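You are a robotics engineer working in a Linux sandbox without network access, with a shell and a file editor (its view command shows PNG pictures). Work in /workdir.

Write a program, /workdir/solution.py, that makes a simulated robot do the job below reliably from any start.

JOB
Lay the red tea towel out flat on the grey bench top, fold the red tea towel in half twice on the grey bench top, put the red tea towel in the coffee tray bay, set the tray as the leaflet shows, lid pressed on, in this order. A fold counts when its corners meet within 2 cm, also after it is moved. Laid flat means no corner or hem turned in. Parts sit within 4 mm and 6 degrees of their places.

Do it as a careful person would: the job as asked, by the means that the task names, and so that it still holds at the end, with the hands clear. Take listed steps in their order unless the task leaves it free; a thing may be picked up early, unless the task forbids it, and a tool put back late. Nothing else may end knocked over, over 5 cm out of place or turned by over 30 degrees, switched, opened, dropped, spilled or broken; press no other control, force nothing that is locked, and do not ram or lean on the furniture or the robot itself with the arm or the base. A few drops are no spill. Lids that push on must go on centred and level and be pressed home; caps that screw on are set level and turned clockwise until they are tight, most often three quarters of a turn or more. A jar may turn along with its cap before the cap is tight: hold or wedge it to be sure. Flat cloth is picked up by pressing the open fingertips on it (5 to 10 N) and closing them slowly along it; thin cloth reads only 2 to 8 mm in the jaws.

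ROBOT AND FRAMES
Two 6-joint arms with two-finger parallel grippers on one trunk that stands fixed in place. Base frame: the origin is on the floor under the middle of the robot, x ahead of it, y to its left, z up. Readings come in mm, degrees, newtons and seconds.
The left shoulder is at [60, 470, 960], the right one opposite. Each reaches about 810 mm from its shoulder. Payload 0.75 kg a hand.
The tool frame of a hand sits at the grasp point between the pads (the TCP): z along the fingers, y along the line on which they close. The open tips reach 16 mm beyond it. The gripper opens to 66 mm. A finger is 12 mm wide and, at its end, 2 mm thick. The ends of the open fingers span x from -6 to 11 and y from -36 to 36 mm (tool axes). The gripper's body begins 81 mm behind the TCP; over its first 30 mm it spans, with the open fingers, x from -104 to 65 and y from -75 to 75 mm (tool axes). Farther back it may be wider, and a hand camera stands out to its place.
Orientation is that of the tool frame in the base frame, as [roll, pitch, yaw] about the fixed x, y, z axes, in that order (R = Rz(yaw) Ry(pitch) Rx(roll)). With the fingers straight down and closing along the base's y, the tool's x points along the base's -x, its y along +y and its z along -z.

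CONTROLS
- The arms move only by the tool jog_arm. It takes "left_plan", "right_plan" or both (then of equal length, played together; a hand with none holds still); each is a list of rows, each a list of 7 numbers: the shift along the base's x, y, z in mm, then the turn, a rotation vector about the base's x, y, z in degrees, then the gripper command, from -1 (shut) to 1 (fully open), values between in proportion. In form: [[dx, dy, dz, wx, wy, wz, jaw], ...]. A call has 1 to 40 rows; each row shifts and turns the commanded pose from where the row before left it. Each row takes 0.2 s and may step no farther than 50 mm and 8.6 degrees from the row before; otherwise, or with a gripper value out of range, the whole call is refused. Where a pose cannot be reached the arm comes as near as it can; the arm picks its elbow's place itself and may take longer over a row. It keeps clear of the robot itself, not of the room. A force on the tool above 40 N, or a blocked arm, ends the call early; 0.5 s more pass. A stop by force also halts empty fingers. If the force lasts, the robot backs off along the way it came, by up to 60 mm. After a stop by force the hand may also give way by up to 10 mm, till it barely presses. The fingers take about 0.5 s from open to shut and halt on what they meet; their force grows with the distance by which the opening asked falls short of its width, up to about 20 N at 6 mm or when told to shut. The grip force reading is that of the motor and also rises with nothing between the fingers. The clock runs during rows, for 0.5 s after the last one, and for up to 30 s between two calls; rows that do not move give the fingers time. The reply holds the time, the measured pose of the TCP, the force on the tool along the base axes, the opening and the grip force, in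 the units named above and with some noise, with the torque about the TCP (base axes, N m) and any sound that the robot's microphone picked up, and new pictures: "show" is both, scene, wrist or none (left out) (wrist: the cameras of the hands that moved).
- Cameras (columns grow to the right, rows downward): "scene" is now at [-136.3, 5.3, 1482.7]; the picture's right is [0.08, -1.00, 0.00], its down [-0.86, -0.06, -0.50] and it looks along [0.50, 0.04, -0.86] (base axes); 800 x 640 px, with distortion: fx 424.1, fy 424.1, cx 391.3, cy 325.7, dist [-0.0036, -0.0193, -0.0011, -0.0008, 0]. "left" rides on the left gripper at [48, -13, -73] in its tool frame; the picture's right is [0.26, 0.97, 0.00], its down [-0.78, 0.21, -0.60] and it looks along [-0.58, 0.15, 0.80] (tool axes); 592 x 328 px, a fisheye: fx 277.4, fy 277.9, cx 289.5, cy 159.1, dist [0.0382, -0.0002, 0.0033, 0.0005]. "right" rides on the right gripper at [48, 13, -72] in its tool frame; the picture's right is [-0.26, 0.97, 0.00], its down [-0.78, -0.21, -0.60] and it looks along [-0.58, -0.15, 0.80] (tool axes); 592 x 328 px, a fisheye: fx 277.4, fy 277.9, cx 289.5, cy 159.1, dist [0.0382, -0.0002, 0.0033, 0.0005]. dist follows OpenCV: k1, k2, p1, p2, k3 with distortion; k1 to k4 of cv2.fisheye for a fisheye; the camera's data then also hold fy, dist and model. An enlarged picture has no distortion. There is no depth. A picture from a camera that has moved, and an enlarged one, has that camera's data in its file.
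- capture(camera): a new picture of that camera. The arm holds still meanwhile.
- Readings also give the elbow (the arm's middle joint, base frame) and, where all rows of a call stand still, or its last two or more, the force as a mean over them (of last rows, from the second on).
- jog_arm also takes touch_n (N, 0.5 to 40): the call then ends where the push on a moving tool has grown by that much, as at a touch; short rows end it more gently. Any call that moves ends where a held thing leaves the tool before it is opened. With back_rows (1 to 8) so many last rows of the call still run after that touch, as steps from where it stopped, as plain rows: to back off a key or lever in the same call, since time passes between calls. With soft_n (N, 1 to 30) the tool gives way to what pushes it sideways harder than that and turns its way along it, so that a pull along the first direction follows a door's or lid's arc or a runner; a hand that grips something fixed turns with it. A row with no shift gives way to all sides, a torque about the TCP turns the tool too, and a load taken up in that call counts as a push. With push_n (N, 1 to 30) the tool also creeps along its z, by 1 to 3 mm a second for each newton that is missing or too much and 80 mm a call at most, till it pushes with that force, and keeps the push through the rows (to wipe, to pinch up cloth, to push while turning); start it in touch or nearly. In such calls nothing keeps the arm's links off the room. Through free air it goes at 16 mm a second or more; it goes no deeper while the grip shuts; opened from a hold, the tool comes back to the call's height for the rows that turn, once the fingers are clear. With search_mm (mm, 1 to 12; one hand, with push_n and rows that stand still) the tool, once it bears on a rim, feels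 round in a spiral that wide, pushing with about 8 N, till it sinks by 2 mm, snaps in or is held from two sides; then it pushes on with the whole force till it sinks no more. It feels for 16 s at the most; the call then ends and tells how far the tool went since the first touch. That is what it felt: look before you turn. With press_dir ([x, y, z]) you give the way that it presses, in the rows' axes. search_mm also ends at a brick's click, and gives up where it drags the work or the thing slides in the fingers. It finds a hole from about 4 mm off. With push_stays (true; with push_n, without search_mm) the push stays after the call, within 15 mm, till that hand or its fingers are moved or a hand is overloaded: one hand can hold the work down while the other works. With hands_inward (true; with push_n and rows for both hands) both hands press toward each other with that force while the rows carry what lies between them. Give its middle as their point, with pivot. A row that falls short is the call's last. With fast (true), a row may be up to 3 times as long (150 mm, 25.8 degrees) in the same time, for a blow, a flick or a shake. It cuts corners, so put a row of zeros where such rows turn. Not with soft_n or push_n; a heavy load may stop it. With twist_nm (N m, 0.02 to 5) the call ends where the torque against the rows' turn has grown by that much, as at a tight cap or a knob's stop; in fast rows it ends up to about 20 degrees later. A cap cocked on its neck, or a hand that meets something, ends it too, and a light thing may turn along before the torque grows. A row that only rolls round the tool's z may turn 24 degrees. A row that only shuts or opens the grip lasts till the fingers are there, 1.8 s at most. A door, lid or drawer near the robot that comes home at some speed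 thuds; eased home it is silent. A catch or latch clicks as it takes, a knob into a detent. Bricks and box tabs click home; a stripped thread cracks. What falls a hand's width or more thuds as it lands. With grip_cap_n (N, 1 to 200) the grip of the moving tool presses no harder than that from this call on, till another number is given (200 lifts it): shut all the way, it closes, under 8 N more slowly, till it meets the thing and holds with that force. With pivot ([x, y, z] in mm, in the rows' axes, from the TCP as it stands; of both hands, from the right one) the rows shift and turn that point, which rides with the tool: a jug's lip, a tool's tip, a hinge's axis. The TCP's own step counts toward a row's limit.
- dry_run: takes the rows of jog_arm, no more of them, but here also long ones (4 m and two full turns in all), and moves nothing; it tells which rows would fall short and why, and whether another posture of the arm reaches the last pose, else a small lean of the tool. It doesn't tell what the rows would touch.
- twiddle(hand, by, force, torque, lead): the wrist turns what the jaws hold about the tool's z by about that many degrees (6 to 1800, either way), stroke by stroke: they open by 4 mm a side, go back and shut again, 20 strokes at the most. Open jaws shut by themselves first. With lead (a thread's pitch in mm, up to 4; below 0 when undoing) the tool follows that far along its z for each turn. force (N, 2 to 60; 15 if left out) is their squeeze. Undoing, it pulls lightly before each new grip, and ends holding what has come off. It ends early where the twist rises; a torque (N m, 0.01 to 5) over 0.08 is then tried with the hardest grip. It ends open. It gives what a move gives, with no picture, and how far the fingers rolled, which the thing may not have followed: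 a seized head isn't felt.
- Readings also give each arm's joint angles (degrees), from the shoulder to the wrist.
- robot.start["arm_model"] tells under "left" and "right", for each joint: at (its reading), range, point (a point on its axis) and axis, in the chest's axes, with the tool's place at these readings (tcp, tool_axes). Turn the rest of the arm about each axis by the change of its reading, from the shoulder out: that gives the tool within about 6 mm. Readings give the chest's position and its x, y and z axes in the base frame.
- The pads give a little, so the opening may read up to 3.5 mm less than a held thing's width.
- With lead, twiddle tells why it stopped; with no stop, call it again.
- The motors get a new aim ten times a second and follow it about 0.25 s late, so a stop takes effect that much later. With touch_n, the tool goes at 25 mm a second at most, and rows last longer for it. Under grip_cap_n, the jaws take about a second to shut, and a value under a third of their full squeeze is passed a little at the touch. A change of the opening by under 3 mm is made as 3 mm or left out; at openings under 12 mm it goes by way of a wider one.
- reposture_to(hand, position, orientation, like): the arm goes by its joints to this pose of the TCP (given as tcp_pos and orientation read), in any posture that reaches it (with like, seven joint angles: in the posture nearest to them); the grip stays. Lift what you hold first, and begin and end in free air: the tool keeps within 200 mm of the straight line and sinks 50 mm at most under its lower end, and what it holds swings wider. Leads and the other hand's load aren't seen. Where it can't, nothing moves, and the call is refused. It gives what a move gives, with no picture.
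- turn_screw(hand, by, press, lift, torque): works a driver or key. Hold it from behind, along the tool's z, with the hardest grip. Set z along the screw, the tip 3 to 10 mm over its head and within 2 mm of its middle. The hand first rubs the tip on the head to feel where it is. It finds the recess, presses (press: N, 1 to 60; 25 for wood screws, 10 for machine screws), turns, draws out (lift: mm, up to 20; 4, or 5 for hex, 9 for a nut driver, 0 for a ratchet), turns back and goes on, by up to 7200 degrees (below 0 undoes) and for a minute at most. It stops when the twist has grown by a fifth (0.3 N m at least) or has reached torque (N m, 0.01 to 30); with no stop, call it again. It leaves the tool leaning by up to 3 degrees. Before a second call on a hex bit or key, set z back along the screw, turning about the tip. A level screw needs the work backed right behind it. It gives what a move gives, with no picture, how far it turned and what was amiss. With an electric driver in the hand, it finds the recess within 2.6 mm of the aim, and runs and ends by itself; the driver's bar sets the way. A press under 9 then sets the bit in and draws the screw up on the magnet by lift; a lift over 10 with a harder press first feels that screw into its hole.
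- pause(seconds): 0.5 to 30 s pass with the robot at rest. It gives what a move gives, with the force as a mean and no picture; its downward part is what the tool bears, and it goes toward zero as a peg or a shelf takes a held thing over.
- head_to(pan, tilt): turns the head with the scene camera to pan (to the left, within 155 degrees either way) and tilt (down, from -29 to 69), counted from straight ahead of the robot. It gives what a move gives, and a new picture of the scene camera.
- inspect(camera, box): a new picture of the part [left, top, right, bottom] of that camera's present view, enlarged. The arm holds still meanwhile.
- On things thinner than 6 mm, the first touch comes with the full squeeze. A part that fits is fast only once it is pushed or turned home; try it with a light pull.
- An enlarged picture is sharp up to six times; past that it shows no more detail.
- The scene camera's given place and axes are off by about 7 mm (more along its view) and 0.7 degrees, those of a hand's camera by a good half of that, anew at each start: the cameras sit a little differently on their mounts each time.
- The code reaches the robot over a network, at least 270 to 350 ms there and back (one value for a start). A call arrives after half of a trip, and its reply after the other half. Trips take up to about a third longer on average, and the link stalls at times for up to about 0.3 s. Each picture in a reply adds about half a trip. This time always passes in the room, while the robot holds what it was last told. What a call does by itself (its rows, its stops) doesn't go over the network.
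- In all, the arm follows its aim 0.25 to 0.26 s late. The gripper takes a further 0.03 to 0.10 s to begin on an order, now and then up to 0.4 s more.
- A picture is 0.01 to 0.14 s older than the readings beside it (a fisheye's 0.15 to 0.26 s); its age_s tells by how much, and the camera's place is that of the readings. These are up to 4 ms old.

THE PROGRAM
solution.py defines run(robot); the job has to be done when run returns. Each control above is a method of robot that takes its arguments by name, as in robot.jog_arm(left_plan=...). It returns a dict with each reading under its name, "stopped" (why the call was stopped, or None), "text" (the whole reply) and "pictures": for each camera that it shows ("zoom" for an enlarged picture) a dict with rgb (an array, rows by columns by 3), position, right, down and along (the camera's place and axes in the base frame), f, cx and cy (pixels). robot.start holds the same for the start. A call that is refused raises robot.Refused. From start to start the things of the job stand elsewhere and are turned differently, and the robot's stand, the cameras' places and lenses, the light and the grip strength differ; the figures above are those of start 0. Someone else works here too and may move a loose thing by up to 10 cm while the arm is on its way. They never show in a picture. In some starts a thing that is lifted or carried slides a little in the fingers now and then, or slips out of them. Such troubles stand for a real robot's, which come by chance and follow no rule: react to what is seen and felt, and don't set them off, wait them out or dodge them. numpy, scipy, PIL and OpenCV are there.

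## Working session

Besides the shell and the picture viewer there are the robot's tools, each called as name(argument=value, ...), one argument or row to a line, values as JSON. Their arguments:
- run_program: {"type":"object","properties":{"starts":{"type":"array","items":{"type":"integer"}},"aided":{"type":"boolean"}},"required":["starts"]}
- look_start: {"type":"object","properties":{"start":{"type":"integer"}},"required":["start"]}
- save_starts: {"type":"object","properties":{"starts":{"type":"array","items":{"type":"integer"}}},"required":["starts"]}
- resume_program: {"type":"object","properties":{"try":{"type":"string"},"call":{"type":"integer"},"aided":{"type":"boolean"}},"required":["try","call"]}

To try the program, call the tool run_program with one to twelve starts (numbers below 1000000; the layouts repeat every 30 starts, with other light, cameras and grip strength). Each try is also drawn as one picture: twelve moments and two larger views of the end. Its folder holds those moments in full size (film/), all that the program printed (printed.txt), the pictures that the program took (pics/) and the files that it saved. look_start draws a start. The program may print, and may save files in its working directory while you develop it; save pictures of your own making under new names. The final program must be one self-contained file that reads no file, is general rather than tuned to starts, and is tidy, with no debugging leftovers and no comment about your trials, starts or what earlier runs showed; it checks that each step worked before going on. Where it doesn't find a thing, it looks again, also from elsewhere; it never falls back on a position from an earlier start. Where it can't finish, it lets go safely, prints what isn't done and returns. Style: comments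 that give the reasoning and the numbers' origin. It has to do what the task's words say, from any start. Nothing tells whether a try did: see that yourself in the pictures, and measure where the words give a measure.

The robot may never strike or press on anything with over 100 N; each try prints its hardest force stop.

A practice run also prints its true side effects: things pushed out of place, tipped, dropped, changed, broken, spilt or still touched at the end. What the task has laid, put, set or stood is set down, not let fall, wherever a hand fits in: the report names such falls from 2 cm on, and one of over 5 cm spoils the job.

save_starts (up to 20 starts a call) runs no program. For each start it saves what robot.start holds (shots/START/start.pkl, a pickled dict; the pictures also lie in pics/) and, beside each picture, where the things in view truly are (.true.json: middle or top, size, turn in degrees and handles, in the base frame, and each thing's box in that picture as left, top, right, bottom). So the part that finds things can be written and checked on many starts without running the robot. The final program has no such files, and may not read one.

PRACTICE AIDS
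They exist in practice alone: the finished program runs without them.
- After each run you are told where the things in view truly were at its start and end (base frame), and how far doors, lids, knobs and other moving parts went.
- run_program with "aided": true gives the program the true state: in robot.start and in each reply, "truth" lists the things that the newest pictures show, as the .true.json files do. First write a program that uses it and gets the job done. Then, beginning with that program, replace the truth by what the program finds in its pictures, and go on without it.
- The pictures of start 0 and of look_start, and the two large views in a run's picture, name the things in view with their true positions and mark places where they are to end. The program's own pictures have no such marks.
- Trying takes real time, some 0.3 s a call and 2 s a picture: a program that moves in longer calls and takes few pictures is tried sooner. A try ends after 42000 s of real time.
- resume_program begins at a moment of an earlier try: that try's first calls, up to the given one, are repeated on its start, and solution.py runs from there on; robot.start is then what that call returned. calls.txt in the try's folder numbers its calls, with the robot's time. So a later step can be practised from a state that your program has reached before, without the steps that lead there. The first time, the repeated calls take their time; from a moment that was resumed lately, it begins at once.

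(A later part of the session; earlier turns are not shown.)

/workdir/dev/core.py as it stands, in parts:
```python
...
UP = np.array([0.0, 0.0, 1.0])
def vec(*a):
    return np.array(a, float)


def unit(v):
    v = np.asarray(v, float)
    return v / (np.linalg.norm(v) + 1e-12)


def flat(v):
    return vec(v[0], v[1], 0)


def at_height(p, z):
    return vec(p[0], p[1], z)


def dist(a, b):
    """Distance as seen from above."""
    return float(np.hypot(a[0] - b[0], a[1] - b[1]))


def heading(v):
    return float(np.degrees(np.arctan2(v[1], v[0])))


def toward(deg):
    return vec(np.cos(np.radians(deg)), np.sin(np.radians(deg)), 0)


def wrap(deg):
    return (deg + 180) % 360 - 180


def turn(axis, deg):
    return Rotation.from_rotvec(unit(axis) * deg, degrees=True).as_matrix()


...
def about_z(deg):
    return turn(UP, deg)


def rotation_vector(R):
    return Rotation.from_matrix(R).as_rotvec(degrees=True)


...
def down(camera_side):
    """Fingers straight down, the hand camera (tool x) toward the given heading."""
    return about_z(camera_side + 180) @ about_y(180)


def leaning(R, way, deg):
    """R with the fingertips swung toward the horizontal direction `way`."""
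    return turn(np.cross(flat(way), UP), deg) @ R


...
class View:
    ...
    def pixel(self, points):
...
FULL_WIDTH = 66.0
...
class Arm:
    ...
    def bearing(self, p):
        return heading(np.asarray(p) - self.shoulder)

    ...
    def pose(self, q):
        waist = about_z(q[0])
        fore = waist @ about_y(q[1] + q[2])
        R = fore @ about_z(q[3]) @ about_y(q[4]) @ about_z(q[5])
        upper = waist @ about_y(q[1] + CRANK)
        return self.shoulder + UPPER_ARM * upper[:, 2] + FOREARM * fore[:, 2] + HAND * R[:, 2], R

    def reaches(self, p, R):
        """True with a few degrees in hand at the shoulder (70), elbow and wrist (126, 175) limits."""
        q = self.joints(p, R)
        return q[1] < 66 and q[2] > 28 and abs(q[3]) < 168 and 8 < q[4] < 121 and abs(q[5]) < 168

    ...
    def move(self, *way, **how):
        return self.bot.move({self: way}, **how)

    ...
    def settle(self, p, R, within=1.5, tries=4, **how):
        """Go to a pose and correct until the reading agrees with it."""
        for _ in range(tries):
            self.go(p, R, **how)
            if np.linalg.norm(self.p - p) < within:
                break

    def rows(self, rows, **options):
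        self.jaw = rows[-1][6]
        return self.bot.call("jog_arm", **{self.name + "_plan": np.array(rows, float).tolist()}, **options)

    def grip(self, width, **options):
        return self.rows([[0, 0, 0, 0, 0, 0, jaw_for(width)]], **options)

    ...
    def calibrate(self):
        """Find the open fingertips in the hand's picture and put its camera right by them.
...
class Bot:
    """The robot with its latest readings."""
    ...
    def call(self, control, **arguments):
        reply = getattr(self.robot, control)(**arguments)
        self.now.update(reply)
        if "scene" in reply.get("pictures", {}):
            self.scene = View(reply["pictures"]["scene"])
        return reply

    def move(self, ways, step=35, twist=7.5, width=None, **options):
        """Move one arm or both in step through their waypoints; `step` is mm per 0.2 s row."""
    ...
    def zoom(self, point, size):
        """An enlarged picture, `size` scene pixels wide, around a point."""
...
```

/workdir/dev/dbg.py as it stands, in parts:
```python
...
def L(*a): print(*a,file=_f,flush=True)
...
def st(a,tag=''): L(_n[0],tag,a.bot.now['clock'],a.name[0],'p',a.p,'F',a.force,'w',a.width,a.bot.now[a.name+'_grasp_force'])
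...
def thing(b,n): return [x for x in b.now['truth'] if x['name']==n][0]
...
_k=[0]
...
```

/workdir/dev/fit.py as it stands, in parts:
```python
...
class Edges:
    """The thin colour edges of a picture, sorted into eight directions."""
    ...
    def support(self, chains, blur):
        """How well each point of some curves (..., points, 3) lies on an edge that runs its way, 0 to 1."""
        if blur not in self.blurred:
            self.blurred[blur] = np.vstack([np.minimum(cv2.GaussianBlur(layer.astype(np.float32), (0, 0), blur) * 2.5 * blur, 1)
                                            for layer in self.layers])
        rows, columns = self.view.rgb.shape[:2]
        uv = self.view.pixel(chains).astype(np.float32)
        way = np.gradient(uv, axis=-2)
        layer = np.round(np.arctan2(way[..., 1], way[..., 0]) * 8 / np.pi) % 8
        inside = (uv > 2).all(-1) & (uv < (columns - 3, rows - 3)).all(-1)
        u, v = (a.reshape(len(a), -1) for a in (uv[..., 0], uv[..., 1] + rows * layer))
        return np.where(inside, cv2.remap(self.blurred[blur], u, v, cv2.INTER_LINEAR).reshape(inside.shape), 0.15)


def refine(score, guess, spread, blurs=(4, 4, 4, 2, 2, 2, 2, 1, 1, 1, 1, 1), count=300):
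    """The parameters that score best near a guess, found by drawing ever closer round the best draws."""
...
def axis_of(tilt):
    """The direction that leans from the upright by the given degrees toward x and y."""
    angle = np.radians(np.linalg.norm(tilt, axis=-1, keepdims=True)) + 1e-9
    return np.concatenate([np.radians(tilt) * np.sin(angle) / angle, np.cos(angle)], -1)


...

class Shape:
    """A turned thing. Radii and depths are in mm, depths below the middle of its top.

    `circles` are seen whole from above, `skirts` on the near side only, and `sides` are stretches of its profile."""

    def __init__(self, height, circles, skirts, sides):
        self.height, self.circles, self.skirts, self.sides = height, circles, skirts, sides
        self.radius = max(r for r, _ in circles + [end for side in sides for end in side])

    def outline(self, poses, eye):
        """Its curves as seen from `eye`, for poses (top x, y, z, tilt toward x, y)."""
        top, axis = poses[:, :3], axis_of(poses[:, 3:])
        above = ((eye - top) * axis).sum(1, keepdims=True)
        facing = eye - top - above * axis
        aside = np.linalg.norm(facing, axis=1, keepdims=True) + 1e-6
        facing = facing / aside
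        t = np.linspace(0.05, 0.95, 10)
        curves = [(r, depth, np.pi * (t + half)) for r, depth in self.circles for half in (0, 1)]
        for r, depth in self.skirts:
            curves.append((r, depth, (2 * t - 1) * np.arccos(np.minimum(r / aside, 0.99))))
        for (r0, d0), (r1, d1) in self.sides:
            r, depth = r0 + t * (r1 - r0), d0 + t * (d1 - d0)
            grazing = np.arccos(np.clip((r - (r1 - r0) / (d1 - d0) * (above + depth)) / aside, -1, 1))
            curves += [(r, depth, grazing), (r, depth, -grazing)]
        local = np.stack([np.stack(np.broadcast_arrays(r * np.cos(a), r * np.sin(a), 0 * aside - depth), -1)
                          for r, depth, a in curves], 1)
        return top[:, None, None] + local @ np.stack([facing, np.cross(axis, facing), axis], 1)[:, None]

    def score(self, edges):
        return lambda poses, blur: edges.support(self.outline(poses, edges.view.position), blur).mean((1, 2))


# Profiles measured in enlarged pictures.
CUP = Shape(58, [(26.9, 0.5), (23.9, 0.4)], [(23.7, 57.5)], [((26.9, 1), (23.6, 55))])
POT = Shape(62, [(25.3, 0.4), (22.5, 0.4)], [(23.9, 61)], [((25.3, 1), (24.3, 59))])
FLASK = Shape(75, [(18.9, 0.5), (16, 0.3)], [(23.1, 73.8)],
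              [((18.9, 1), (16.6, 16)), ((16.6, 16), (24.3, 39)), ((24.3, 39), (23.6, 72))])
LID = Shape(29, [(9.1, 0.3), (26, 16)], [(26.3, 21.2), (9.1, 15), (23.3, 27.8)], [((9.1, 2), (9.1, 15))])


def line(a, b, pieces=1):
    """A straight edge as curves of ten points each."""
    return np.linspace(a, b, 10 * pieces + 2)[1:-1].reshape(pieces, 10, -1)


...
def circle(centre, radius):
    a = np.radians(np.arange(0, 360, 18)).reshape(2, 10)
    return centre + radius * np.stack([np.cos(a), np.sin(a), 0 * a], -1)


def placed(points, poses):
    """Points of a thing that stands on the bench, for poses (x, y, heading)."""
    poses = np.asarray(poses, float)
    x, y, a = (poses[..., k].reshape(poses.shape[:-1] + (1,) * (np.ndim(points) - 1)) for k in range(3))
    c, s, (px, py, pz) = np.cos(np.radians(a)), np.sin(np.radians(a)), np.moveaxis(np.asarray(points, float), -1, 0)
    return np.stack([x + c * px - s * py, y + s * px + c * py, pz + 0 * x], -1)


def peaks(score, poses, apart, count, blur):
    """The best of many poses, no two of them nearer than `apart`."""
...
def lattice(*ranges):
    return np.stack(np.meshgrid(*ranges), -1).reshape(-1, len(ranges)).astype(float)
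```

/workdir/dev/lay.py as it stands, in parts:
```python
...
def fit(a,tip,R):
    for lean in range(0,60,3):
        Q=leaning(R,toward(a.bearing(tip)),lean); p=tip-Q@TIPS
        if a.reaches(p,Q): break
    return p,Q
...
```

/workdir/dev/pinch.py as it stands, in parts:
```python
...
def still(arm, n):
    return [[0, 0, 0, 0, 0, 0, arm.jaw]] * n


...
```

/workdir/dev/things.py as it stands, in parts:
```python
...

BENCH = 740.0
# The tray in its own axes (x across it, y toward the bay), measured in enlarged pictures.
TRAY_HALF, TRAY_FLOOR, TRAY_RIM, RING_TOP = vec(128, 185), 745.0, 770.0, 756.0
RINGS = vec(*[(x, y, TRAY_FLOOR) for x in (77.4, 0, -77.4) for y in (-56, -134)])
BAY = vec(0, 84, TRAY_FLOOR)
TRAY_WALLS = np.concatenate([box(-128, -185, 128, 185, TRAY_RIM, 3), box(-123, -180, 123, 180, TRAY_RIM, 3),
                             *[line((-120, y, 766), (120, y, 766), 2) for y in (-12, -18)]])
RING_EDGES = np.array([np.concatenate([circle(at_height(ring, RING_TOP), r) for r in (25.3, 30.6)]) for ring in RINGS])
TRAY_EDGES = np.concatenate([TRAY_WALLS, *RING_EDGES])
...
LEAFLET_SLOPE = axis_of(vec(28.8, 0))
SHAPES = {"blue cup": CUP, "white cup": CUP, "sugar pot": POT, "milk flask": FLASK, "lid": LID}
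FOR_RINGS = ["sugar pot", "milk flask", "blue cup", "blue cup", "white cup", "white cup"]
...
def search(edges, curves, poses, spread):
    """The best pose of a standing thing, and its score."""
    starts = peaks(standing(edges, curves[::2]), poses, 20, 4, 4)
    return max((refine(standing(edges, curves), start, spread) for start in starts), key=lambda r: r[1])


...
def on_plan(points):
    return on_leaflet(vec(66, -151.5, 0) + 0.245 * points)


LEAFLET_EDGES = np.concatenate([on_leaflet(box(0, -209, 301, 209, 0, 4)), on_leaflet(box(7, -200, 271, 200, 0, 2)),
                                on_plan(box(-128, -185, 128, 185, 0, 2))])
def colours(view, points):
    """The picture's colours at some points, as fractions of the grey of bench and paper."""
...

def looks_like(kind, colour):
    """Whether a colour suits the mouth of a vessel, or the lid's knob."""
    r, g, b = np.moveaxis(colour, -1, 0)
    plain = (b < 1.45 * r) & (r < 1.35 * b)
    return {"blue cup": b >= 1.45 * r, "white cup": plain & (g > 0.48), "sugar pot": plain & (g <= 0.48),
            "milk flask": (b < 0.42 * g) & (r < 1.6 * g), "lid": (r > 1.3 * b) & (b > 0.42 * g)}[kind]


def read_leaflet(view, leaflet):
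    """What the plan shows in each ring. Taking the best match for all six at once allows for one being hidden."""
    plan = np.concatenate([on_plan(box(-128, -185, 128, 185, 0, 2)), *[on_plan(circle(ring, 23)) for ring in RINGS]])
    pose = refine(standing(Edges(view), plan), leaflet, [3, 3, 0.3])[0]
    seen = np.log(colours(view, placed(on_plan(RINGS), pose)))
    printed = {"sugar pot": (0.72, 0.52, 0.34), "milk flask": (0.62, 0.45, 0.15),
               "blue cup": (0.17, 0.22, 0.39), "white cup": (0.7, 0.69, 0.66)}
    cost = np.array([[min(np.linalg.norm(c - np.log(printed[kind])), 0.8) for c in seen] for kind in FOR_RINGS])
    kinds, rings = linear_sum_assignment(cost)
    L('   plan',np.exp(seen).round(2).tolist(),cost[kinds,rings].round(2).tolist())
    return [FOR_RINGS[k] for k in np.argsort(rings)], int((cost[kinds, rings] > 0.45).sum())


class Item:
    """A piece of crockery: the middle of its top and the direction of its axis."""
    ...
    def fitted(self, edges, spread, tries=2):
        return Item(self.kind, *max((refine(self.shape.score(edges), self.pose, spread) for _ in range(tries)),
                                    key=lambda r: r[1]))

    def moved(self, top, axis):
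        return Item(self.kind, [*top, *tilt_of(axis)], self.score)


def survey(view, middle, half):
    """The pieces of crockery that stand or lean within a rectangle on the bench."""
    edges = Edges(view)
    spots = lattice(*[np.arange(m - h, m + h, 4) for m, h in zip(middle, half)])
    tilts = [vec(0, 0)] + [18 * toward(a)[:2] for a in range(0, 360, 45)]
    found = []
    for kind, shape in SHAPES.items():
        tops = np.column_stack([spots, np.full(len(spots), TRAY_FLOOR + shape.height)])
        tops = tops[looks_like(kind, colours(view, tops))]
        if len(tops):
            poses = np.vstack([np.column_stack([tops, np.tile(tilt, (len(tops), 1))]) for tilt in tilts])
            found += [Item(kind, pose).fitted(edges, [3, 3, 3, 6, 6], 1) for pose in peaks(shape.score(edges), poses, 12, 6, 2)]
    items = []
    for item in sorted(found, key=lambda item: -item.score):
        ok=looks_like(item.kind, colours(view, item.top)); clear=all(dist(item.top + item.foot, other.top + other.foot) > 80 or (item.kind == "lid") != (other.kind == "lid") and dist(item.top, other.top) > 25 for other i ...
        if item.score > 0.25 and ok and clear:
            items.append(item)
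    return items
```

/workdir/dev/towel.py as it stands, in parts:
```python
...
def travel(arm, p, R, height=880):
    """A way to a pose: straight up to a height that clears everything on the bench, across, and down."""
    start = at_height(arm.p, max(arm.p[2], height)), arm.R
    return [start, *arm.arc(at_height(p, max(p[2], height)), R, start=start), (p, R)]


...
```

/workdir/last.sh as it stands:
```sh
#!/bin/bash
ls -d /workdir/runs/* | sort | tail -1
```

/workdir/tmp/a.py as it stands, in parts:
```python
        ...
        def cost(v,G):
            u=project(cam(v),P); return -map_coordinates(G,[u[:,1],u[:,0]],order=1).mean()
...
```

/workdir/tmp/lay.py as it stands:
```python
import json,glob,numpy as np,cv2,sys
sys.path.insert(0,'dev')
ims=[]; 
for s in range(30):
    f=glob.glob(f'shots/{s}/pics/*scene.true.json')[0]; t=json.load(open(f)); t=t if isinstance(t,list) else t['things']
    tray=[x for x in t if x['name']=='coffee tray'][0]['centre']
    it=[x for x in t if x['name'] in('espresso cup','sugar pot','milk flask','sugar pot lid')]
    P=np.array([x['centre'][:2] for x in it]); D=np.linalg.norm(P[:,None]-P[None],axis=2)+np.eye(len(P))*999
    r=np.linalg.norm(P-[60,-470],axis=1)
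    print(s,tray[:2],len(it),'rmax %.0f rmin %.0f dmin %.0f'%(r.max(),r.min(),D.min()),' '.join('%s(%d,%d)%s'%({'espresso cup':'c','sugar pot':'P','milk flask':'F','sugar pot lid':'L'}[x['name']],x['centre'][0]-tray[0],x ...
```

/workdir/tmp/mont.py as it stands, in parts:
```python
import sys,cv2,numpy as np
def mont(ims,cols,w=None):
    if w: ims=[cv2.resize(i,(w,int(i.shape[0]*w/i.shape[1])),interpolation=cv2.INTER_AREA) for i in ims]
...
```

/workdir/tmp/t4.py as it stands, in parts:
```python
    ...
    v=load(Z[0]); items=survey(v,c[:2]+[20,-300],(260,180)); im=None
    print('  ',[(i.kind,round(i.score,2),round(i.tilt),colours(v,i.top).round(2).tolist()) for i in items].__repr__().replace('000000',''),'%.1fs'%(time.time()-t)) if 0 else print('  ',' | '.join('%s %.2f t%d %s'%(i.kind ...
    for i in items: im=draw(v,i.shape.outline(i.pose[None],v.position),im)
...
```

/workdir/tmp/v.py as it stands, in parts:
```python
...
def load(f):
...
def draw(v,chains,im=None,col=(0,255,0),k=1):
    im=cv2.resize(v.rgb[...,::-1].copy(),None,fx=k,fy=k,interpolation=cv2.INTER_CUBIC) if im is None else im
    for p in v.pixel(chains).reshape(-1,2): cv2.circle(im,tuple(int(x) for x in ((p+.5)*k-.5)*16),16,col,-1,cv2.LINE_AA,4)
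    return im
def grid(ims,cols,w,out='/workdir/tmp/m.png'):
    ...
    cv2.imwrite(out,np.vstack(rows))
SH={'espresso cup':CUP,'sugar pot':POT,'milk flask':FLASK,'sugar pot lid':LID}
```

```bash
cd /workdir; python3 - <<'E'
s=open('dev/things.py').read()
s=s.replace('''    printed = {"sugar pot": (0.72, 0.52, 0.34), "milk flask": (0.62, 0.45, 0.15),
               "blue cup": (0.17, 0.22, 0.39), "white cup": (0.7, 0.69, 0.66)}''','''    printed = {"sugar pot": (0.57, 0.43, 0.29), "milk flask": (0.59, 0.48, 0.24),
               "blue cup": (0.22, 0.27, 0.42), "white cup": (0.72, 0.7, 0.65)}''')
s=s.replace("    L('   plan',np.exp(seen).round(2).tolist(),cost[kinds,rings].round(2).tolist())\n","    L('   plan cost',cost[kinds,rings]*10)\n")
i=s.index('def looks_like'); j=s.index('def read_leaflet')
s=s[:i]+'''def looks_like(kind, view, tops):
    """Whether the colour just inside a vessel's mouth, or beside the lid's knob, suits a kind of thing."""
    aside = 13 * unit(np.cross(UP, np.reshape(tops, (-1, 3)).mean(0) - view.position))
    r, g, b = np.moveaxis(colours(view, np.stack([tops + aside, tops - aside])).mean(0), -1, 0)
    if np.ndim(r)==0: _col.append(vec(r,g,b))
    plain = (b < 1.5 * r) & (r < 1.35 * b)
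    return {"blue cup": b >= 1.5 * r, "white cup": plain & (g > 0.36), "sugar pot": plain & (g <= 0.36),
            "milk flask": (b < 0.45 * g) & (r < 1.6 * g), "lid": (r > 1.3 * b) & (b > 0.45 * g)}[kind]
_col=[]

'''+s[j:]
s=s.replace("looks_like(kind, colours(view, tops))","looks_like(kind, view, tops)")
i=s.index('    items = []')
s=s[:i]+'''    items = []
    for item in sorted(found, key=lambda item: -item.score):
        taken = [other for other in items if other.kind == item.kind]
        if (item.score > 0.35 and len(taken) < max(1, FOR_RINGS.count(item.kind))
                and all(dist(item.top, other.top) > 25 for other in items) and looks_like(item.kind, view, item.top)):
            items.append(item); item.col=_col[-1]
    return items
'''
open('dev/things.py','w').write(s)
E
cat > dev/crock.py <<'E'
# ---------------------------------------------------------------------------
# Setting the tray
# ---------------------------------------------------------------------------

# How far below its top each shape is gripped, its width there, and the opening that clears it.
GRIPS = {CUP: (9, 53, 66), POT: (9, 50, 66), FLASK: (8, 38, 60), LID: (-5, 18, 40)}
PADS = vec(3, 0, 0)     # the middle of the pads, in tool axes


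def hand_balls(width):
    """Balls (x, y, z, radius) in tool axes that cover the fingers, the body, the camera and its housing."""
    fingers = [(4, side * (width / 2 + out), z, r) for side in (-1, 1)
               for out, z, r in ((1, 12, 4), (3, -4, 7), (7, -25, 11), (14, -50, 16))]
    return vec(*fingers, (0, 50, -100, 26), (0, -50, -100, 26), (52, 13, -78, 18), (-85, 0, -115, 32), (-45, 0, -110, 28))


def clearance(p, R, width, items, leaflet):
    """The least gap between the hand and the crockery, the leaflet or the robot's own platform."""
    balls = hand_balls(width)
    centres = p + balls[:, :3] @ R.T
    sheet = (centres - at_height(leaflet, BENCH)) @ about_z(leaflet[2])
    gaps = [np.maximum(centres[:, 0] - PLATFORM[0], centres[:, 2] - PLATFORM[1]),
            np.maximum(sheet @ np.cross(LEAFLET_SLOPE, vec(0, 1, 0)), abs(sheet[:, 1]) - 210)]
    for item in items:
        above = (centres - item.top) @ item.axis
        aside = np.linalg.norm(np.cross(centres - item.top, item.axis), axis=1) - item.shape.radius
        gaps.append(np.where(above > 0, np.hypot(above, aside.clip(0)), aside))
    return float((np.min(gaps, 0) - balls[:, 3]).min())


def grip_pose(item, side, lean):
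    """The fingers on either side of a thing's top, leaning toward the camera's side so that it looks straight in."""
    R = turn(np.cross(UP, item.axis), item.tilt) @ leaning(down(side), toward(side), lean)
    return item.top - GRIPS[item.shape][0] * item.axis - R @ PADS, R


def plan_grip(arm, item, goal, others, leaflet):
    """One lean for both taking and setting down, and the camera's side for each, leaving the most room."""
    def choices(thing, lean, width):
        for off in (-100, -80, -60, -40, -20, 20, 40, 60, 80, 100):
            side = arm.bearing(thing.top) + off
            p, R = grip_pose(thing, side, lean)
            if all(arm.reaches(p + shift, R) for shift in (12 * toward(side - off), 70 * UP)):
                yield min(clearance(p, R, width, others, leaflet), 9) - 0.01 * abs(off), side, off
    _, width, opening = GRIPS[item.shape]
    plans = [(take + put - 0.05 * abs(lean - 20) - (a * b < 0), lean, first, second)
             for lean in range(0, 41, 5) for puts in [list(choices(goal, lean, width + 9))]
             for take, first, a in choices(item, lean, opening) for put, second, b in puts]
    L('   plan',np.array(max(plans)) if plans else None)
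    return max(plans)[1:] if plans else None


def take(bot, arm, item, side, lean):
    """Grip a piece of crockery. Returns it in tool axes, or None if it was not there or not caught."""
    _, width, opening = GRIPS[item.shape]
    p, R = grip_pose(item, side, lean)
    high = 65 * item.axis + 10 * toward(side)
    arm.move(*travel(arm, p + high, R, 900), width=FULL_WIDTH, step=45)
    arm.calibrate()
    edges = Edges(arm.look())
    poses = item.pose + lattice(range(-39, 40, 3), range(-39, 40, 3), (-10, 0, 10), [0], [0])
    first = max((Item(item.kind, pose).fitted(edges, [2, 2, 4, 3, 3], 1) for pose in peaks(item.shape.score(edges), poses, 5, 4, 2)),
                key=lambda found: found.score)
    L('   first %.2f'%first.score,first.pose-item.pose,arm.camera_error); show(edges.view,first)
    if first.score < 0.25 or dist(first.top, item.top) > 35:
        return None
    # The hand's true lean is some degrees off its reading, so the thing seems to drift as the hand comes down.
    # Two looks measure that drift and tell where it will end.
    p, before = p + first.top - item.top, arm.p
    low = 27 if item.shape is LID else 33
    arm.settle(p + low * item.axis, R, within=2.5, step=12, width=opening)
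    edges = Edges(arm.look())
    second = first.fitted(edges, [2.5, 2.5, 2.5, 3, 3], 3)
    L('   second %.2f'%second.score,second.pose-first.pose); show(edges.view,second)
    if second.score < 0.25:
        return None
    drift = np.clip(flat(second.top - first.top) / ((before - arm.p) @ item.axis), -0.1, 0.1)
    p = p + second.top - first.top + low * drift
    arm.settle(p + (low - 5) * item.axis, R, within=1.5, tries=2, step=8)
    if arm.go(p, R, step=6, touch_n=12)["stopped"] and arm.p[2] > p[2] + 6:
        arm.go(arm.p + 50 * UP, step=12)
        return None
    L('   at grip',arm.p-p); arm.look()
    arm.grip(0); st(arm,'gripped')
    if abs(arm.width - width) > 6:
        arm.grip(opening)
        arm.go(arm.p + 50 * UP, step=12)
        return None
    return (item.top - grip_pose(item, side, lean)[0]) @ R, item.axis @ R


class Sight:
    """Where a hand truly is among the things that the scene camera has mapped."""

    def __init__(self, arm):
        self.arm, self.offset, self.twist, self.doubt = arm, np.zeros(3), np.eye(3), 1.0

    p = property(lambda self: self.arm.p + self.offset)
    R = property(lambda self: self.twist @ self.arm.R)

    def _true(self, view):
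        view = copy.copy(view)
        view.position, view.axes = self.p + self.twist @ (view.position - self.arm.p), self.twist @ view.axes
        return view

    def look(self, curves, centre):
        """Take a picture, match mapped curves to it, and return it with the camera's true pose."""
        taken = self.arm.look()
        edges = Edges(self._true(taken))
        def score(errors, blur):
            spin = Rotation.from_rotvec(errors[:, 3:], degrees=True).as_matrix()
            return edges.support((curves - centre) @ spin.swapaxes(1, 2)[:, None] + centre + errors[:, None, None, :3], blur).mean((1, 2))
        spread = self.doubt * vec(12, 12, 8, 3, 3, 3)
        blurs = (8, 8, 4, 4, 4, 4, 2, 2, 2, 2, 1, 1, 1, 1)
        fits=[refine(score, np.zeros(6), spread, blurs) for _ in range(3)]
        error, merit = max(fits, key=lambda r: r[1])
        back = Rotation.from_rotvec(-error[3:], degrees=True).as_matrix()
        self.offset, self.twist = centre + back @ (self.p - centre - error[:3]) - self.arm.p, back @ self.twist
        self.doubt, edges.view = 0.35, self._true(taken)
        L('   sight',[round(f[1],2) for f in fits],self.offset,rotation_vector(self.twist))
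        return edges

    def go(self, p, R, **how):
        self.arm.settle(p - self.offset, self.twist.T @ R, **how)


def put(bot, arm, held, goal, side, lean, tray, others):
    """Carry the held piece over its place, line it up by both cameras, and lower it in. False if it was lost."""
    top, axis = held
    shape, sight = goal.shape, Sight(arm)
    _, width, opening = GRIPS[shape]
    lost = lambda: arm.width < width - 8
    over = max([TRAY_RIM] + [other.top[2] for other in others]) + 16 + shape.height
    p, R = grip_pose(goal, side, lean)
    arm.move(*travel(arm, at_height(p, over - GRIPS[shape][0]), R, over - GRIPS[shape][0]), step=22, twist=6)
    free = [edges for ring, edges in zip(RINGS, RING_EDGES) if all(dist(placed(ring, tray), other.foot) > 30 for other in others)]
    entry = 8 if shape is LID else RING_TOP - TRAY_FLOOR
    for rise in (entry + 14, entry + 4):
        if lost():
            return False
        curves = np.concatenate([placed(np.concatenate([TRAY_WALLS, *free]), tray)]
                                + [other.shape.outline(other.pose[None], sight.p + 80 * UP)[0] for other in others])
        edges = sight.look(curves, goal.foot)
        item = goal.moved(sight.p + sight.R @ top, sight.R @ axis); g=item.pose
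        item = item.fitted(edges, [2.5, 2.5, 2.5, 4, 4], 3); L('   hand %.2f'%item.score,item.pose-g,'->',item.pose-goal.pose); show(edges.view,item,curves); g=item.pose
        edges=Edges(bot.zoom(item.top - 20 * UP, 110))
        item = item.fitted(edges, [1.2, 1.2, 1.2, 3, 3], 3); L('   scene %.2f'%item.score,item.pose-g,'->',item.pose-goal.pose); show(edges.view,item); tr(bot,item,goal)
        top, axis = (item.top - sight.p) @ sight.R, item.axis @ sight.R
        R = turn(np.cross(item.axis, UP), item.tilt) @ sight.R
        p = goal.top - R @ top
        sight.go(at_height(p, sight.p[2]), R, tries=1, step=12)
        sight.go(p + rise * UP, R, within=1.2, tries=3, step=12); L('   off',sight.p-p-rise*UP)
    tr(bot,goal.moved(sight.p + sight.R @ top, sight.R @ axis),goal)
    arm.rows(still(arm, 8), push_n=4, press_dir=[0, 0, -1]); L('   down',sight.p-p); st(arm); tr(bot,goal.moved(sight.p + sight.R @ top, sight.R @ axis),goal)
    if shape is LID or sight.p[2] - p[2] > 5:
        r=arm.rows(still(arm, 4), push_n=25 if shape is LID else 8, search_mm=5, press_dir=[0, 0, -1]); L('   search',sight.p-p,r['text'][:300].split('\n')[0]); st(arm); tr(bot,goal.moved(sight.p + sight.R @ top, sight.R @ axis),goal)
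    arm.grip(width + 10)
    arm.go(arm.p + 60 * UP, step=12)
    return True


def stand_clear(bot, arm):
    p = vec(300, 700 * arm.side, 1040)
    arm.move(*travel(arm, p, down(arm.bearing(p) + 90 * np.sign(wrap(heading(arm.R[:, 0]) - arm.bearing(arm.p)))), 930), step=48, twist=8.4)


def find_tray(bot, near):
    edges = Edges(bot.zoom(at_height(near, RING_TOP), 290))
    return search(edges, TRAY_EDGES, near + lattice(range(-112, 113, 7), range(-112, 113, 7), range(-15, 16, 3)), [4, 4, 1.5])


def set_tray(bot, tray, leaflet):
    arm = bot.right
    stand_clear(bot, arm)
    bot.call("head_to", pan=-18, tilt=50)
    kinds, _ = read_leaflet(bot.zoom(placed(on_plan(BAY), leaflet), 130), leaflet)
    steps = list(enumerate(kinds))
    steps.insert(kinds.index("sugar pot") + 1, (kinds.index("sugar pot"), "lid"))
    done = []
    for ring, kind in steps:
        tray, m = find_tray(bot, tray)
        middle = tray[:2] + (20, -330)
        items = survey(bot.zoom(at_height(middle, 780), 280), middle, (290, 160)); L(_n[0],kind,'tray',tray,'%.2f'%m,' | '.join('%s %.2f t%d %s'%(i.kind[:5],i.score,i.tilt,i.col*10) for i in items) if not done else len(items))
        item = max((item for item in items if item.kind == kind), key=lambda item: -item.top[0])
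        others = [other for other in items if other is not item] + done
        item = item.fitted(Edges(bot.zoom(item.top - 20 * UP, 110)), [2, 2, 2, 4, 4], 4); L('   item %.2f'%item.score,item.pose)
        goal = Item(kind, [*placed(RINGS[ring], tray) + (POT.height + 21.2 if kind == "lid" else item.shape.height) * UP, 0, 0])
        lean, first, second = plan_grip(arm, item, goal, others, leaflet)
        held = take(bot, arm, item, first, lean)
        if held:
            put(bot, arm, held, goal, second, lean, tray, others)
        stand_clear(bot, arm)
        edges=Edges(bot.zoom(goal.top - 20 * UP, 110))
        result = goal.fitted(edges, [3, 3, 1, 4, 4], 3); L('   RESULT %.2f'%result.score,result.pose-goal.pose); show(edges.view,result); tr(bot,result,goal)
        done.append(result)
E
cat >> dev/dbg.py <<'E'
def show(v,item,curves=None):
    im=v.rgb[...,::-1].copy()
    for c,col in ((curves,(255,0,255)),(item.shape.outline(item.pose[None],v.position),(0,255,0))):
        if c is not None:
            for p in v.pixel(c).reshape(-1,2):
                if abs(p).max()<2000: cv2.circle(im,tuple(int(x) for x in p*16),12,col,-1,cv2.LINE_AA,4)
    _k[0]+=1; cv2.imwrite('dbg%03d_%03d.jpg'%(_k[0],_n[0]),im)
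def tr(b,item,goal):
    if 'truth' not in b.now: return
    T=[x for x in b.now['truth'] if x['name'] in('espresso cup','sugar pot','milk flask','sugar pot lid') and (x['name']=='sugar pot lid')==(item.kind=='lid')]; t=[x for x in b.now['truth'] if x['name']=='coffee tray']
    if not T or not t: return
    c=(item.top+item.foot)/2; x=min(T,key=lambda x:dist(x['centre'],c)); rings=placed(RINGS,[*t[0]['centre'][:2],t[0]['yaw']+90]); ring=min(rings,key=lambda r:dist(r,goal.top))
    L('      true',vec(*x['centre'])-at_height(ring,(goal.top+goal.foot)[2]/2),'tilt',x['tilt'],'est',c-(goal.top+goal.foot)/2,'%.0f'%item.tilt)
E
sed -i 's/^BENCH = 740.0$//' dev/towel.py; sed -i 's/^BENCH = 740.0$/BENCH = 740.0\nPLATFORM = 200, 835     # the front edge and the top of what the robot stands on/' dev/things.py
echo 'cd /workdir; ./b.sh dev/core.py dev/fit.py dev/things.py dev/towel.py dev/pinch.py dev/crock.py dev/dbg.py dev/lay.py dev/e.py dev/wrap.py' > be.sh
cat > dev/e.py <<'E'
def run(robot):
    b=Bot(robot); E=Edges(b.scene)
    b.move({a:travel(a,vec(300,700*a.side,1040),down(a.bearing(vec(300,700*a.side,0))+180)) for a in (b.left,b.right)},step=45); b.call('head_to',pan=-5,tilt=50); E=Edges(b.scene)
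    q,m=search(E,TRAY_EDGES,lattice(range(330,560,8),range(-250,150,8),(-8,-4,0,4,8)),[5,5,2])
    lf,m2=search(E,LEAFLET_EDGES,lattice(q[0]+np.arange(130,330,8),q[1]+np.arange(-220,60,8),range(-12,13,3)),[5,5,2]); L('tray',q,m,'leaflet',lf,m2)
    set_tray(b,q,lf)
E
./be.sh; python3 -c "
import ast;ast.parse(open('solution.py').read())"
```

```text
built
```

run_program(
  starts=[8],
  aided=true,
)

```text
start 8: the program ran to its end; ended at 88 s after 36 calls; force stops 0; side effects: none; picture: runs/068_start8/film.png
truly, at the start (base frame, mm): red tea towel middle [406.0, 372.0, 760.0], its own corners [[417.0, 431.0, 741.0], [490.0, 313.0, 759.0], [400.0, 327.0, 794.0], [354.0, 485.0, 741.0]], 26% lying open; grey bench top top [625.0, 60.0, 740.0], turned -90.0 degrees; coffee tray bay top [445.0, 33.0, 745.0], turned -90.0 degrees; espresso cup middle [315.0, -298.0, 777.0], turned -90.0 degrees; espresso cup middle [402.0, -279.0, 777.0], turned -177.0 degrees; espresso cup middle [311.0, -395.0, 777.0], turned -123.0 degrees; espresso cup middle [399.0, -382.0, 777.0], turned -90.0 degrees; sugar pot middle [483.0, -298.0, 779.0], turned -90.0 degrees; milk flask middle [616.0, -301.0, 782.0], turned -84.0 degrees; sugar pot lid middle [546.0, -425.0, 760.0], turned -144.0 degrees; coffee tray middle [445.0, -50.0, 755.0], turned -90.0 degrees; crockery board middle [435.0, -340.0, 744.0], turned -90.0 degrees
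truly, at the end (base frame, mm): red tea towel middle [406.0, 372.0, 760.0], its own corners [[417.0, 431.0, 741.0], [490.0, 313.0, 759.0], [400.0, 327.0, 794.0], [354.0, 485.0, 741.0]], 26% lying open; grey bench top top [625.0, 60.0, 740.0], turned -90.0 degrees; coffee tray bay top [445.0, 33.0, 745.0], turned -90.0 degrees; espresso cup middle [315.0, -298.0, 777.0], turned -90.0 degrees; espresso cup middle [402.0, -279.0, 777.0], turned -177.0 degrees; espresso cup middle [311.0, -395.0, 777.0], turned -123.0 degrees; espresso cup middle [399.0, -382.0, 777.0], turned -90.0 degrees; sugar pot middle [521.0, -107.0, 777.0], turned -69.0 degrees; milk flask middle [616.0, -301.0, 782.0], turned -84.0 degrees; sugar pot lid middle [546.0, -425.0, 760.0], turned -144.0 degrees
```

```bash
cd /workdir; d=$(./last.sh); cut -c1-220 $d/log.txt; python3 tmp/mont.py tmp/m.png 4 470 $d/dbg*.jpg
```

```text
tray [463.7 -52.3  -0.1] 0.612829327583313 leaflet [ 693.9 -137.5   -1.8] 0.4026868939399719
   plan cost [2.2 1.6 0.6 0.6 0.6 0.8]
7 sugar pot tray [463.6 -55.4   0.1] 0.42 white 0.74 t1 [6.1 5.9 5.6] | blue  0.64 t2 [0.6 1.4 2.7] | white 0.58 t1 [5.7 5.5 5.2] | blue  0.58 t2 [0.6 1.4 2.8] | sugar 0.57 t0 [2.6 2.8 3. ] | milk  0.48 t20 [8.6 6.9 2.8]
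   item 0.59 [ 497.  -304.4  816.8   -0.9    0.5]
   plan [17.6 20.  40.8 56.7]
   first 0.74 [-13.3   9.9  -6.2   4.5  -1.3] [-2.7  1.9  7.8 -0.  -0.2  0.5]
   second 0.61 [-1.7 -2.8  0.9 -9.2  0.9]
   at grip [ 0.7 -0.9  0.6]
18 gripped 37.1 r p [ 478.9 -302.   801.6] F [-0.7  0.9  5.4] w 49.0 31.9
   sight [0.21, 0.22, 0.22] [17.8 -5.3  1. ] [-0.7 -1.   4.5]
   hand 0.61 [ 0.2  3.2  1.7 -9.4 -0.9] -> [ 16.7  -4.   96.3 -10.6  -0.2]
   scene 0.30 [0.6 0.6 0.8 8.  0.4] -> [17.3 -3.5 97.1 -2.6  0.2]
      true [19.6 -4.  92. ] tilt 1 est [18.7 -3.6 97.1] 3
   off [ 0.2 -0.9  0.7]
   sight [0.16, 0.17, 0.16] [18.  -1.6  0.8] [-1.4 -0.8  5.4]
   hand 0.59 [-0.6 -1.2 -1.2 -7.9 -1.4] -> [-0.3  1.8 24.2 -7.8 -0.9]
   scene 0.31 [-0.4 -3.9 -0.2  7.6  1. ] -> [-0.7 -2.1 23.9 -0.2  0. ]
      true [ 0.6 -2.  20. ] tilt 3 est [-0.6 -2.2 23.9] 0
   off [-0.1 -0.   0.1]
      true [ 1.6  1.  12. ] tilt 3 est [-0.1 -0.  15.1] 0
   down [0.5 1.9 5. ]
29  59.0 r p [ 522.2 -109.1  800.3] F [ 0.3 -0.1  9.1] w 49.0 31.5
      true [1.6 2.  2. ] tilt 3 est [0.6 2.  5.1] 0
   search [1.8 4.  2.4] clock: 76.0
30  76.0 r p [ 523.5 -107.   797.7] F [4.5 4.1 7.7] w 48.1 28.4
      true [1.6 2.  3. ] tilt 7 est [2.1 4.3 2.5] 1
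   RESULT 0.52 [ 0.7 -1.2  2.6 -1.2  0.2]
36 lid tray [463.7 -56.2  -0.1] 0.44 5
Traceback (most recent call last):
  File "solution.py", line 1249, in run
    try: _run(robot)
         ~~~~^^^^^^^
  File "solution.py", line 1246, in run
    set_tray(b,q,lf)
    ~~~~~~~~^^^^^^^^
  File "solution.py", line 1036, in set_tray
    item = max((item for item in items if item.kind == kind), key=lambda item: -item.top[0])
ValueError: max() iterable argument is empty
```

View /workdir/tmp/m.png

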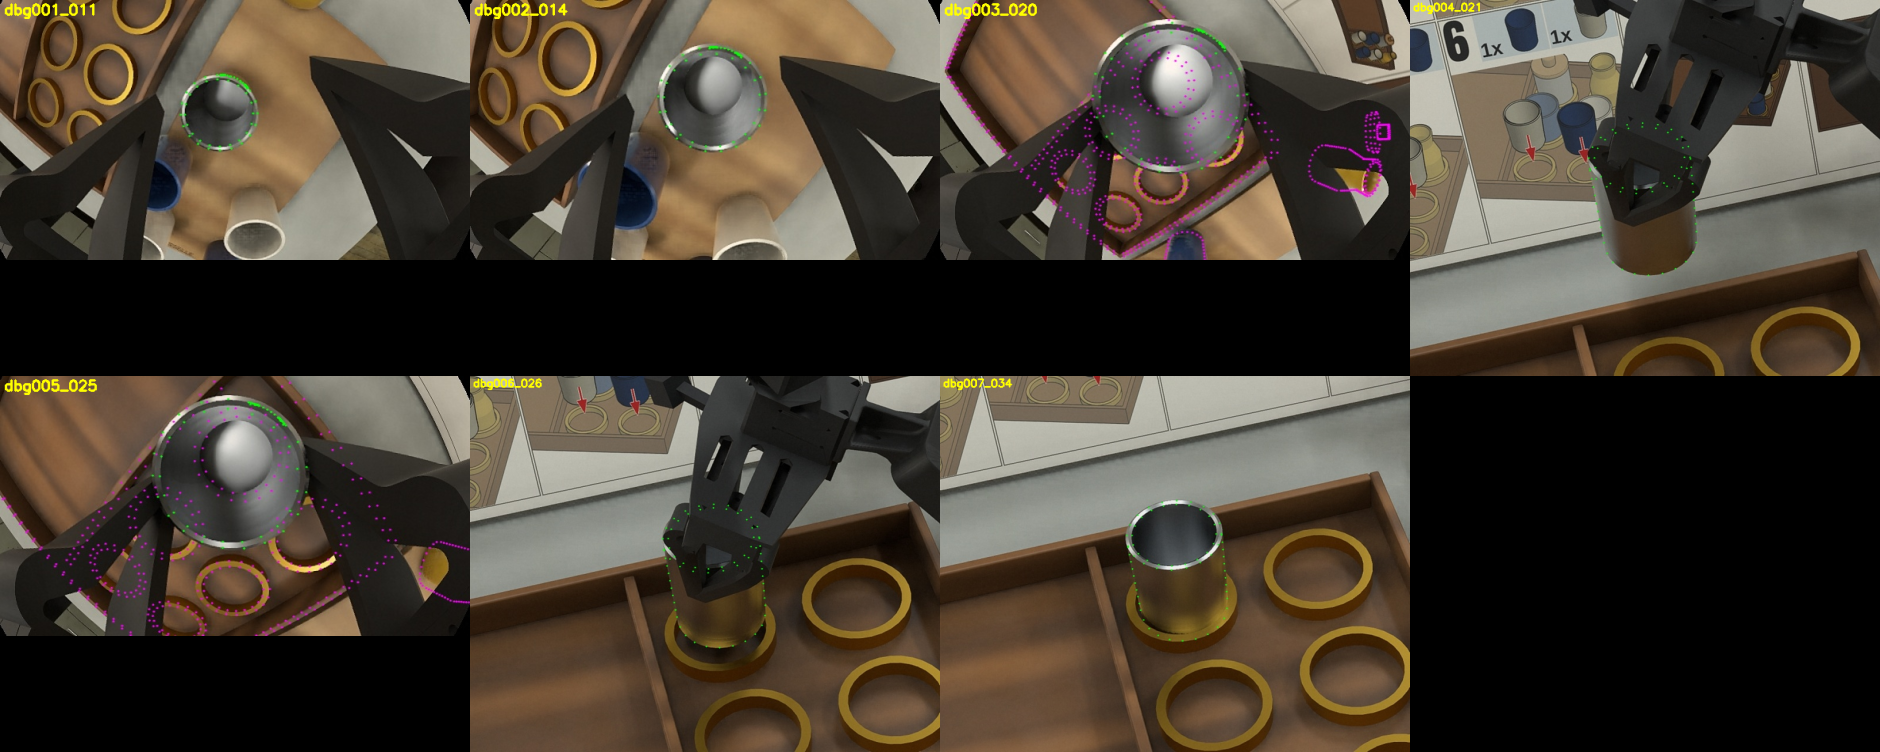

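```bash
cd /workdir; python3 - <<'E'
s=open('dev/fit.py').read()
i=s.index('class Shape'); j=s.index('def line(')
s=s[:i]+'''class Shape:
    """A turned thing, described by (radius, depth below its top) in mm.

    `circles` are seen whole, `skirts` on the near side only, `sides` are stretches of its profile,
    and `deep` is its floor or belly, which shows from straight above."""

    def __init__(self, height, circles, skirts, sides, deep=()):
        self.height, self.circles, self.skirts, self.sides, self.deep = height, circles, skirts, sides, list(deep)
        self.radius = max(r for r, _ in circles + self.deep)

    def outline(self, poses, eye):
        """Its curves as seen from `eye`, for poses (top x, y, z, tilt toward x, y). Hidden points are NaN."""
        top, axis = poses[:, :3], axis_of(poses[:, 3:])
        above = ((eye - top) * axis).sum(1, keepdims=True)
        facing = eye - top - above * axis
        aside = np.linalg.norm(facing, axis=1, keepdims=True) + 1e-6
        facing = facing / aside
        t = np.linspace(0.05, 0.95, 10)
        rounds = self.circles + (self.deep if np.mean(eye[2] - top[:, 2]) < 300 else [])
        curves = [(r, depth, np.pi * (t + half)) for r, depth in rounds for half in (0, 1)]
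        for r, depth in self.skirts:
            curves.append((r, depth, (2 * t - 1) * np.arccos(np.minimum(r / aside, 1))))
        for (r0, d0), (r1, d1) in self.sides:
            r, depth = r0 + t * (r1 - r0), d0 + t * (d1 - d0)
            cosine = (r - (r1 - r0) / (d1 - d0) * (above + depth)) / aside
            grazing = np.arccos(np.where(abs(cosine) < 1, cosine, np.nan))
            curves += [(r, depth, grazing), (r, depth, -grazing)]
        local = np.stack([np.stack(np.broadcast_arrays(r * np.cos(a), r * np.sin(a), 0 * aside - depth), -1)
                          for r, depth, a in curves], 1)
        x, y, z = np.moveaxis(local, -1, 0)
        within = (np.hypot(x, y) < self.circles[1][0]) & (z < -40)
        for r, depth in self.circles:
            share = (-depth - z) / (above[..., None] - z)
            through = np.hypot(x + share * (aside[..., None] - x), y - share * y)
            local[(z < -depth - 1) & np.where(within, through > r - 1, through < r + 0.7)] = np.nan
        return top[:, None, None] + local @ np.stack([facing, np.cross(axis, facing), axis], 1)[:, None]

    def score(self, edges):
        return lambda poses, blur: edges.support(self.outline(poses, edges.view.position), blur)


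# Profiles measured in enlarged pictures.
CUP = Shape(58, [(26.9, 0.5), (23.9, 0.4)], [(23.7, 57.5)], [((26.7, 5), (23.6, 55))], [(20.5, 54)])
POT = Shape(62, [(25.3, 0.4), (22.5, 0.4)], [(23.9, 61)], [((25.2, 5), (24.3, 59))], [(21.3, 58)])
FLASK = Shape(75, [(18.9, 0.5), (16, 0.3)], [(23.1, 73.8)], [((17.5, 19), (24.3, 39)), ((24.3, 39), (23.6, 72))], [(24.3, 39)])
LID = Shape(29, [(9.1, 0.3), (26, 16)], [(26.3, 21.2), (9.1, 15), (23.3, 27.8)], [((9.1, 5), (9.1, 15))])


'''+s[j:]
s=s.replace('''        inside = (uv > 2).all(-1) & (uv < (columns - 3, rows - 3)).all(-1)
''','''        inside = (uv > 2).all(-1) & (uv < (columns - 3, rows - 3)).all(-1) & np.isfinite(layer)
''').replace("u, v = (a.reshape(len(a), -1) for a in","u, v = (np.where(inside, a, 0).reshape(len(a), -1) for a in")
s=s.replace("return np.where(inside, cv2.remap(self.blurred[blur], u, v, cv2.INTER_LINEAR).reshape(inside.shape), 0.15)","found = cv2.remap(self.blurred[blur], u, v, cv2.INTER_LINEAR)\n        return np.where(inside.reshape(found.shape), found, 0.15).mean(1)")
s=s.replace('"""How well each point of some curves (..., points, 3) lies on an edge that runs its way, 0 to 1."""','"""For each set of curves, how well its points lie on edges that run their way, 0 to 1."""')
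open('dev/fit.py','w').write(s)
for f in ('dev/things.py','dev/crock.py'):
    s=open(f).read().replace(', blur).mean((1, 2))',', blur)'); open(f,'w').write(s)
E
sed -i 's/for p in v.pixel(chains).reshape(-1,2): cv2/for p in np.nan_to_num(v.pixel(chains).reshape(-1,2)): cv2/' tmp/v.py
cat > tmp/t5.py <<'E'
exec(open('/workdir/tmp/v.py').read()); ims=[]; D={}
for s in (0,8,15,20,22):
    d=f'/workdir/runs/067_start{s}'; T=[x for x in pickle.load(open(d+'/truth.pkl','rb')) if x['name'] in SH]; Z=sorted(glob.glob(d+'/pics/*right.png'))[1:]
    for x,f,kind in zip(T[3:],Z[::2],('white cup','sugar pot','milk flask','lid')):
        v=load(f); E=Edges(v); it=Item(kind,[*x['centre'][:2],x['centre'][2]+SHAPES[kind].height/2,0,0])
        poses=it.pose+lattice(range(-39,40,3),range(-39,40,3),(-10,0,10),(-15,0,15),(-15,0,15))
        b=max((Item(kind,p).fitted(E,[2,2,4,5,5],1) for p in peaks(it.shape.score(E),poses,5,4,2)),key=lambda i:i.score); D.setdefault(kind,[]).append([E,b])
        print(s,kind,x['tilt'],b.pose-it.pose,'%.2f'%b.score); c=v.pixel(b.top).astype(int).clip(80); ims.append(draw(v,b.shape.outline(b.pose[None],v.position),k=2)[2*c[1]-160:2*c[1]+160,2*c[0]-160:2*c[0]+160])
grid([ims[i] for k in range(4) for i in range(k,20,4)],5,280)
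for kind in ('white cup','sugar pot','milk flask'):
    sh=SHAPES[kind]; r0,d0=sh.deep[0]; out=[]
    for r in r0+np.arange(-3,3.1,1):
        sh.deep=[(r,d0)]; out.append(np.mean([b.fitted(E,[1,1,1,3,3],1).score for E,b in D[kind]]))
    print(kind,r0,np.array(out)*100)
v=load(sorted(glob.glob('/workdir/runs/068_start8/pics/*zoom.png'))[2]); E=Edges(v)
i=Item('lid',[560,-435,775,0,-18]).fitted(E,[6,6,3,4,4],4); print(i.pose,i.score,looks_like('lid',v,i.top),_col[-1])
E
python3 tmp/t5.py
```

```text
0 white cup 19 [  2.6  -5.   -5.8   0.2 -20.6] 0.46
0 sugar pot 0 [ 1.6  4.5 -2.5 -4.7  4.8] 0.42
0 milk flask 16 [11.5  4.1 -5.9 16.6 -2. ] 0.36
0 lid 0 [ -1.8   1.6 -10.5 -20.2 -18.3] 0.22
8 white cup 0 [ 6.7 -3.4 10.3  0.1 -1. ] 0.54
8 sugar pot 0 [ 5.5  1.8 -3.4 -3.8  9.4] 0.41
8 milk flask 16 [ 12.5  -0.1 -10.1  -9.6  -0.4] 0.46
8 lid 19 [  2.2  -8.8   7.1  -8.9 -20.1] 0.27
15 white cup 16 [ -4.3  -5.4  -5.   -0.5 -12.4] 0.44
15 sugar pot 0 [-3.1  0.9 -5.1  0.8 -0.5] 0.41
15 milk flask 0 [  0.5  -4.6 -15.6   7.4 -12.6] 0.45
15 lid 20 [ -3.6  -3.1  -5.9   1.3 -19.1] 0.29
20 white cup 16 [ 6.1 -6.9  1.3 -0.2 -9.1] 0.46
20 sugar pot 0 [ 5.4  2.1  1.5 -0.5  1.4] 0.38
20 milk flask 0 [  2.5  -2.4 -13.6  -2.2 -15.6] 0.38
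20 lid 20 [  4.9   1.9   1.2  -0.4 -16.3] 0.25
22 white cup 0 [ 1.4  2.3  9.8  0.1 -1.7] 0.50
22 sugar pot 0 [-2.4  2.8  0.3 -8.8  3.7] 0.40
22 milk flask 0 [ 0.   3.8 -6.5 -3.2  0.8] 0.45
22 lid 17 [  2.   -2.4   7.8   3.9 -19.9] 0.32
white cup 20.5 [46.7 46.3 45.4 47.1 46.3 45.3 45.3]
sugar pot 21.3 [37.8 38.7 40.3 40.9 38.6 37.5 37.7]
milk flask 24.3 [38.6 38.7 39.4 42.4 40.7 39.  38. ]
[ 562.7 -438.6  777.2   -0.9  -17.2] 0.5344253778457642 False [0.9 0.8 0.7]
```

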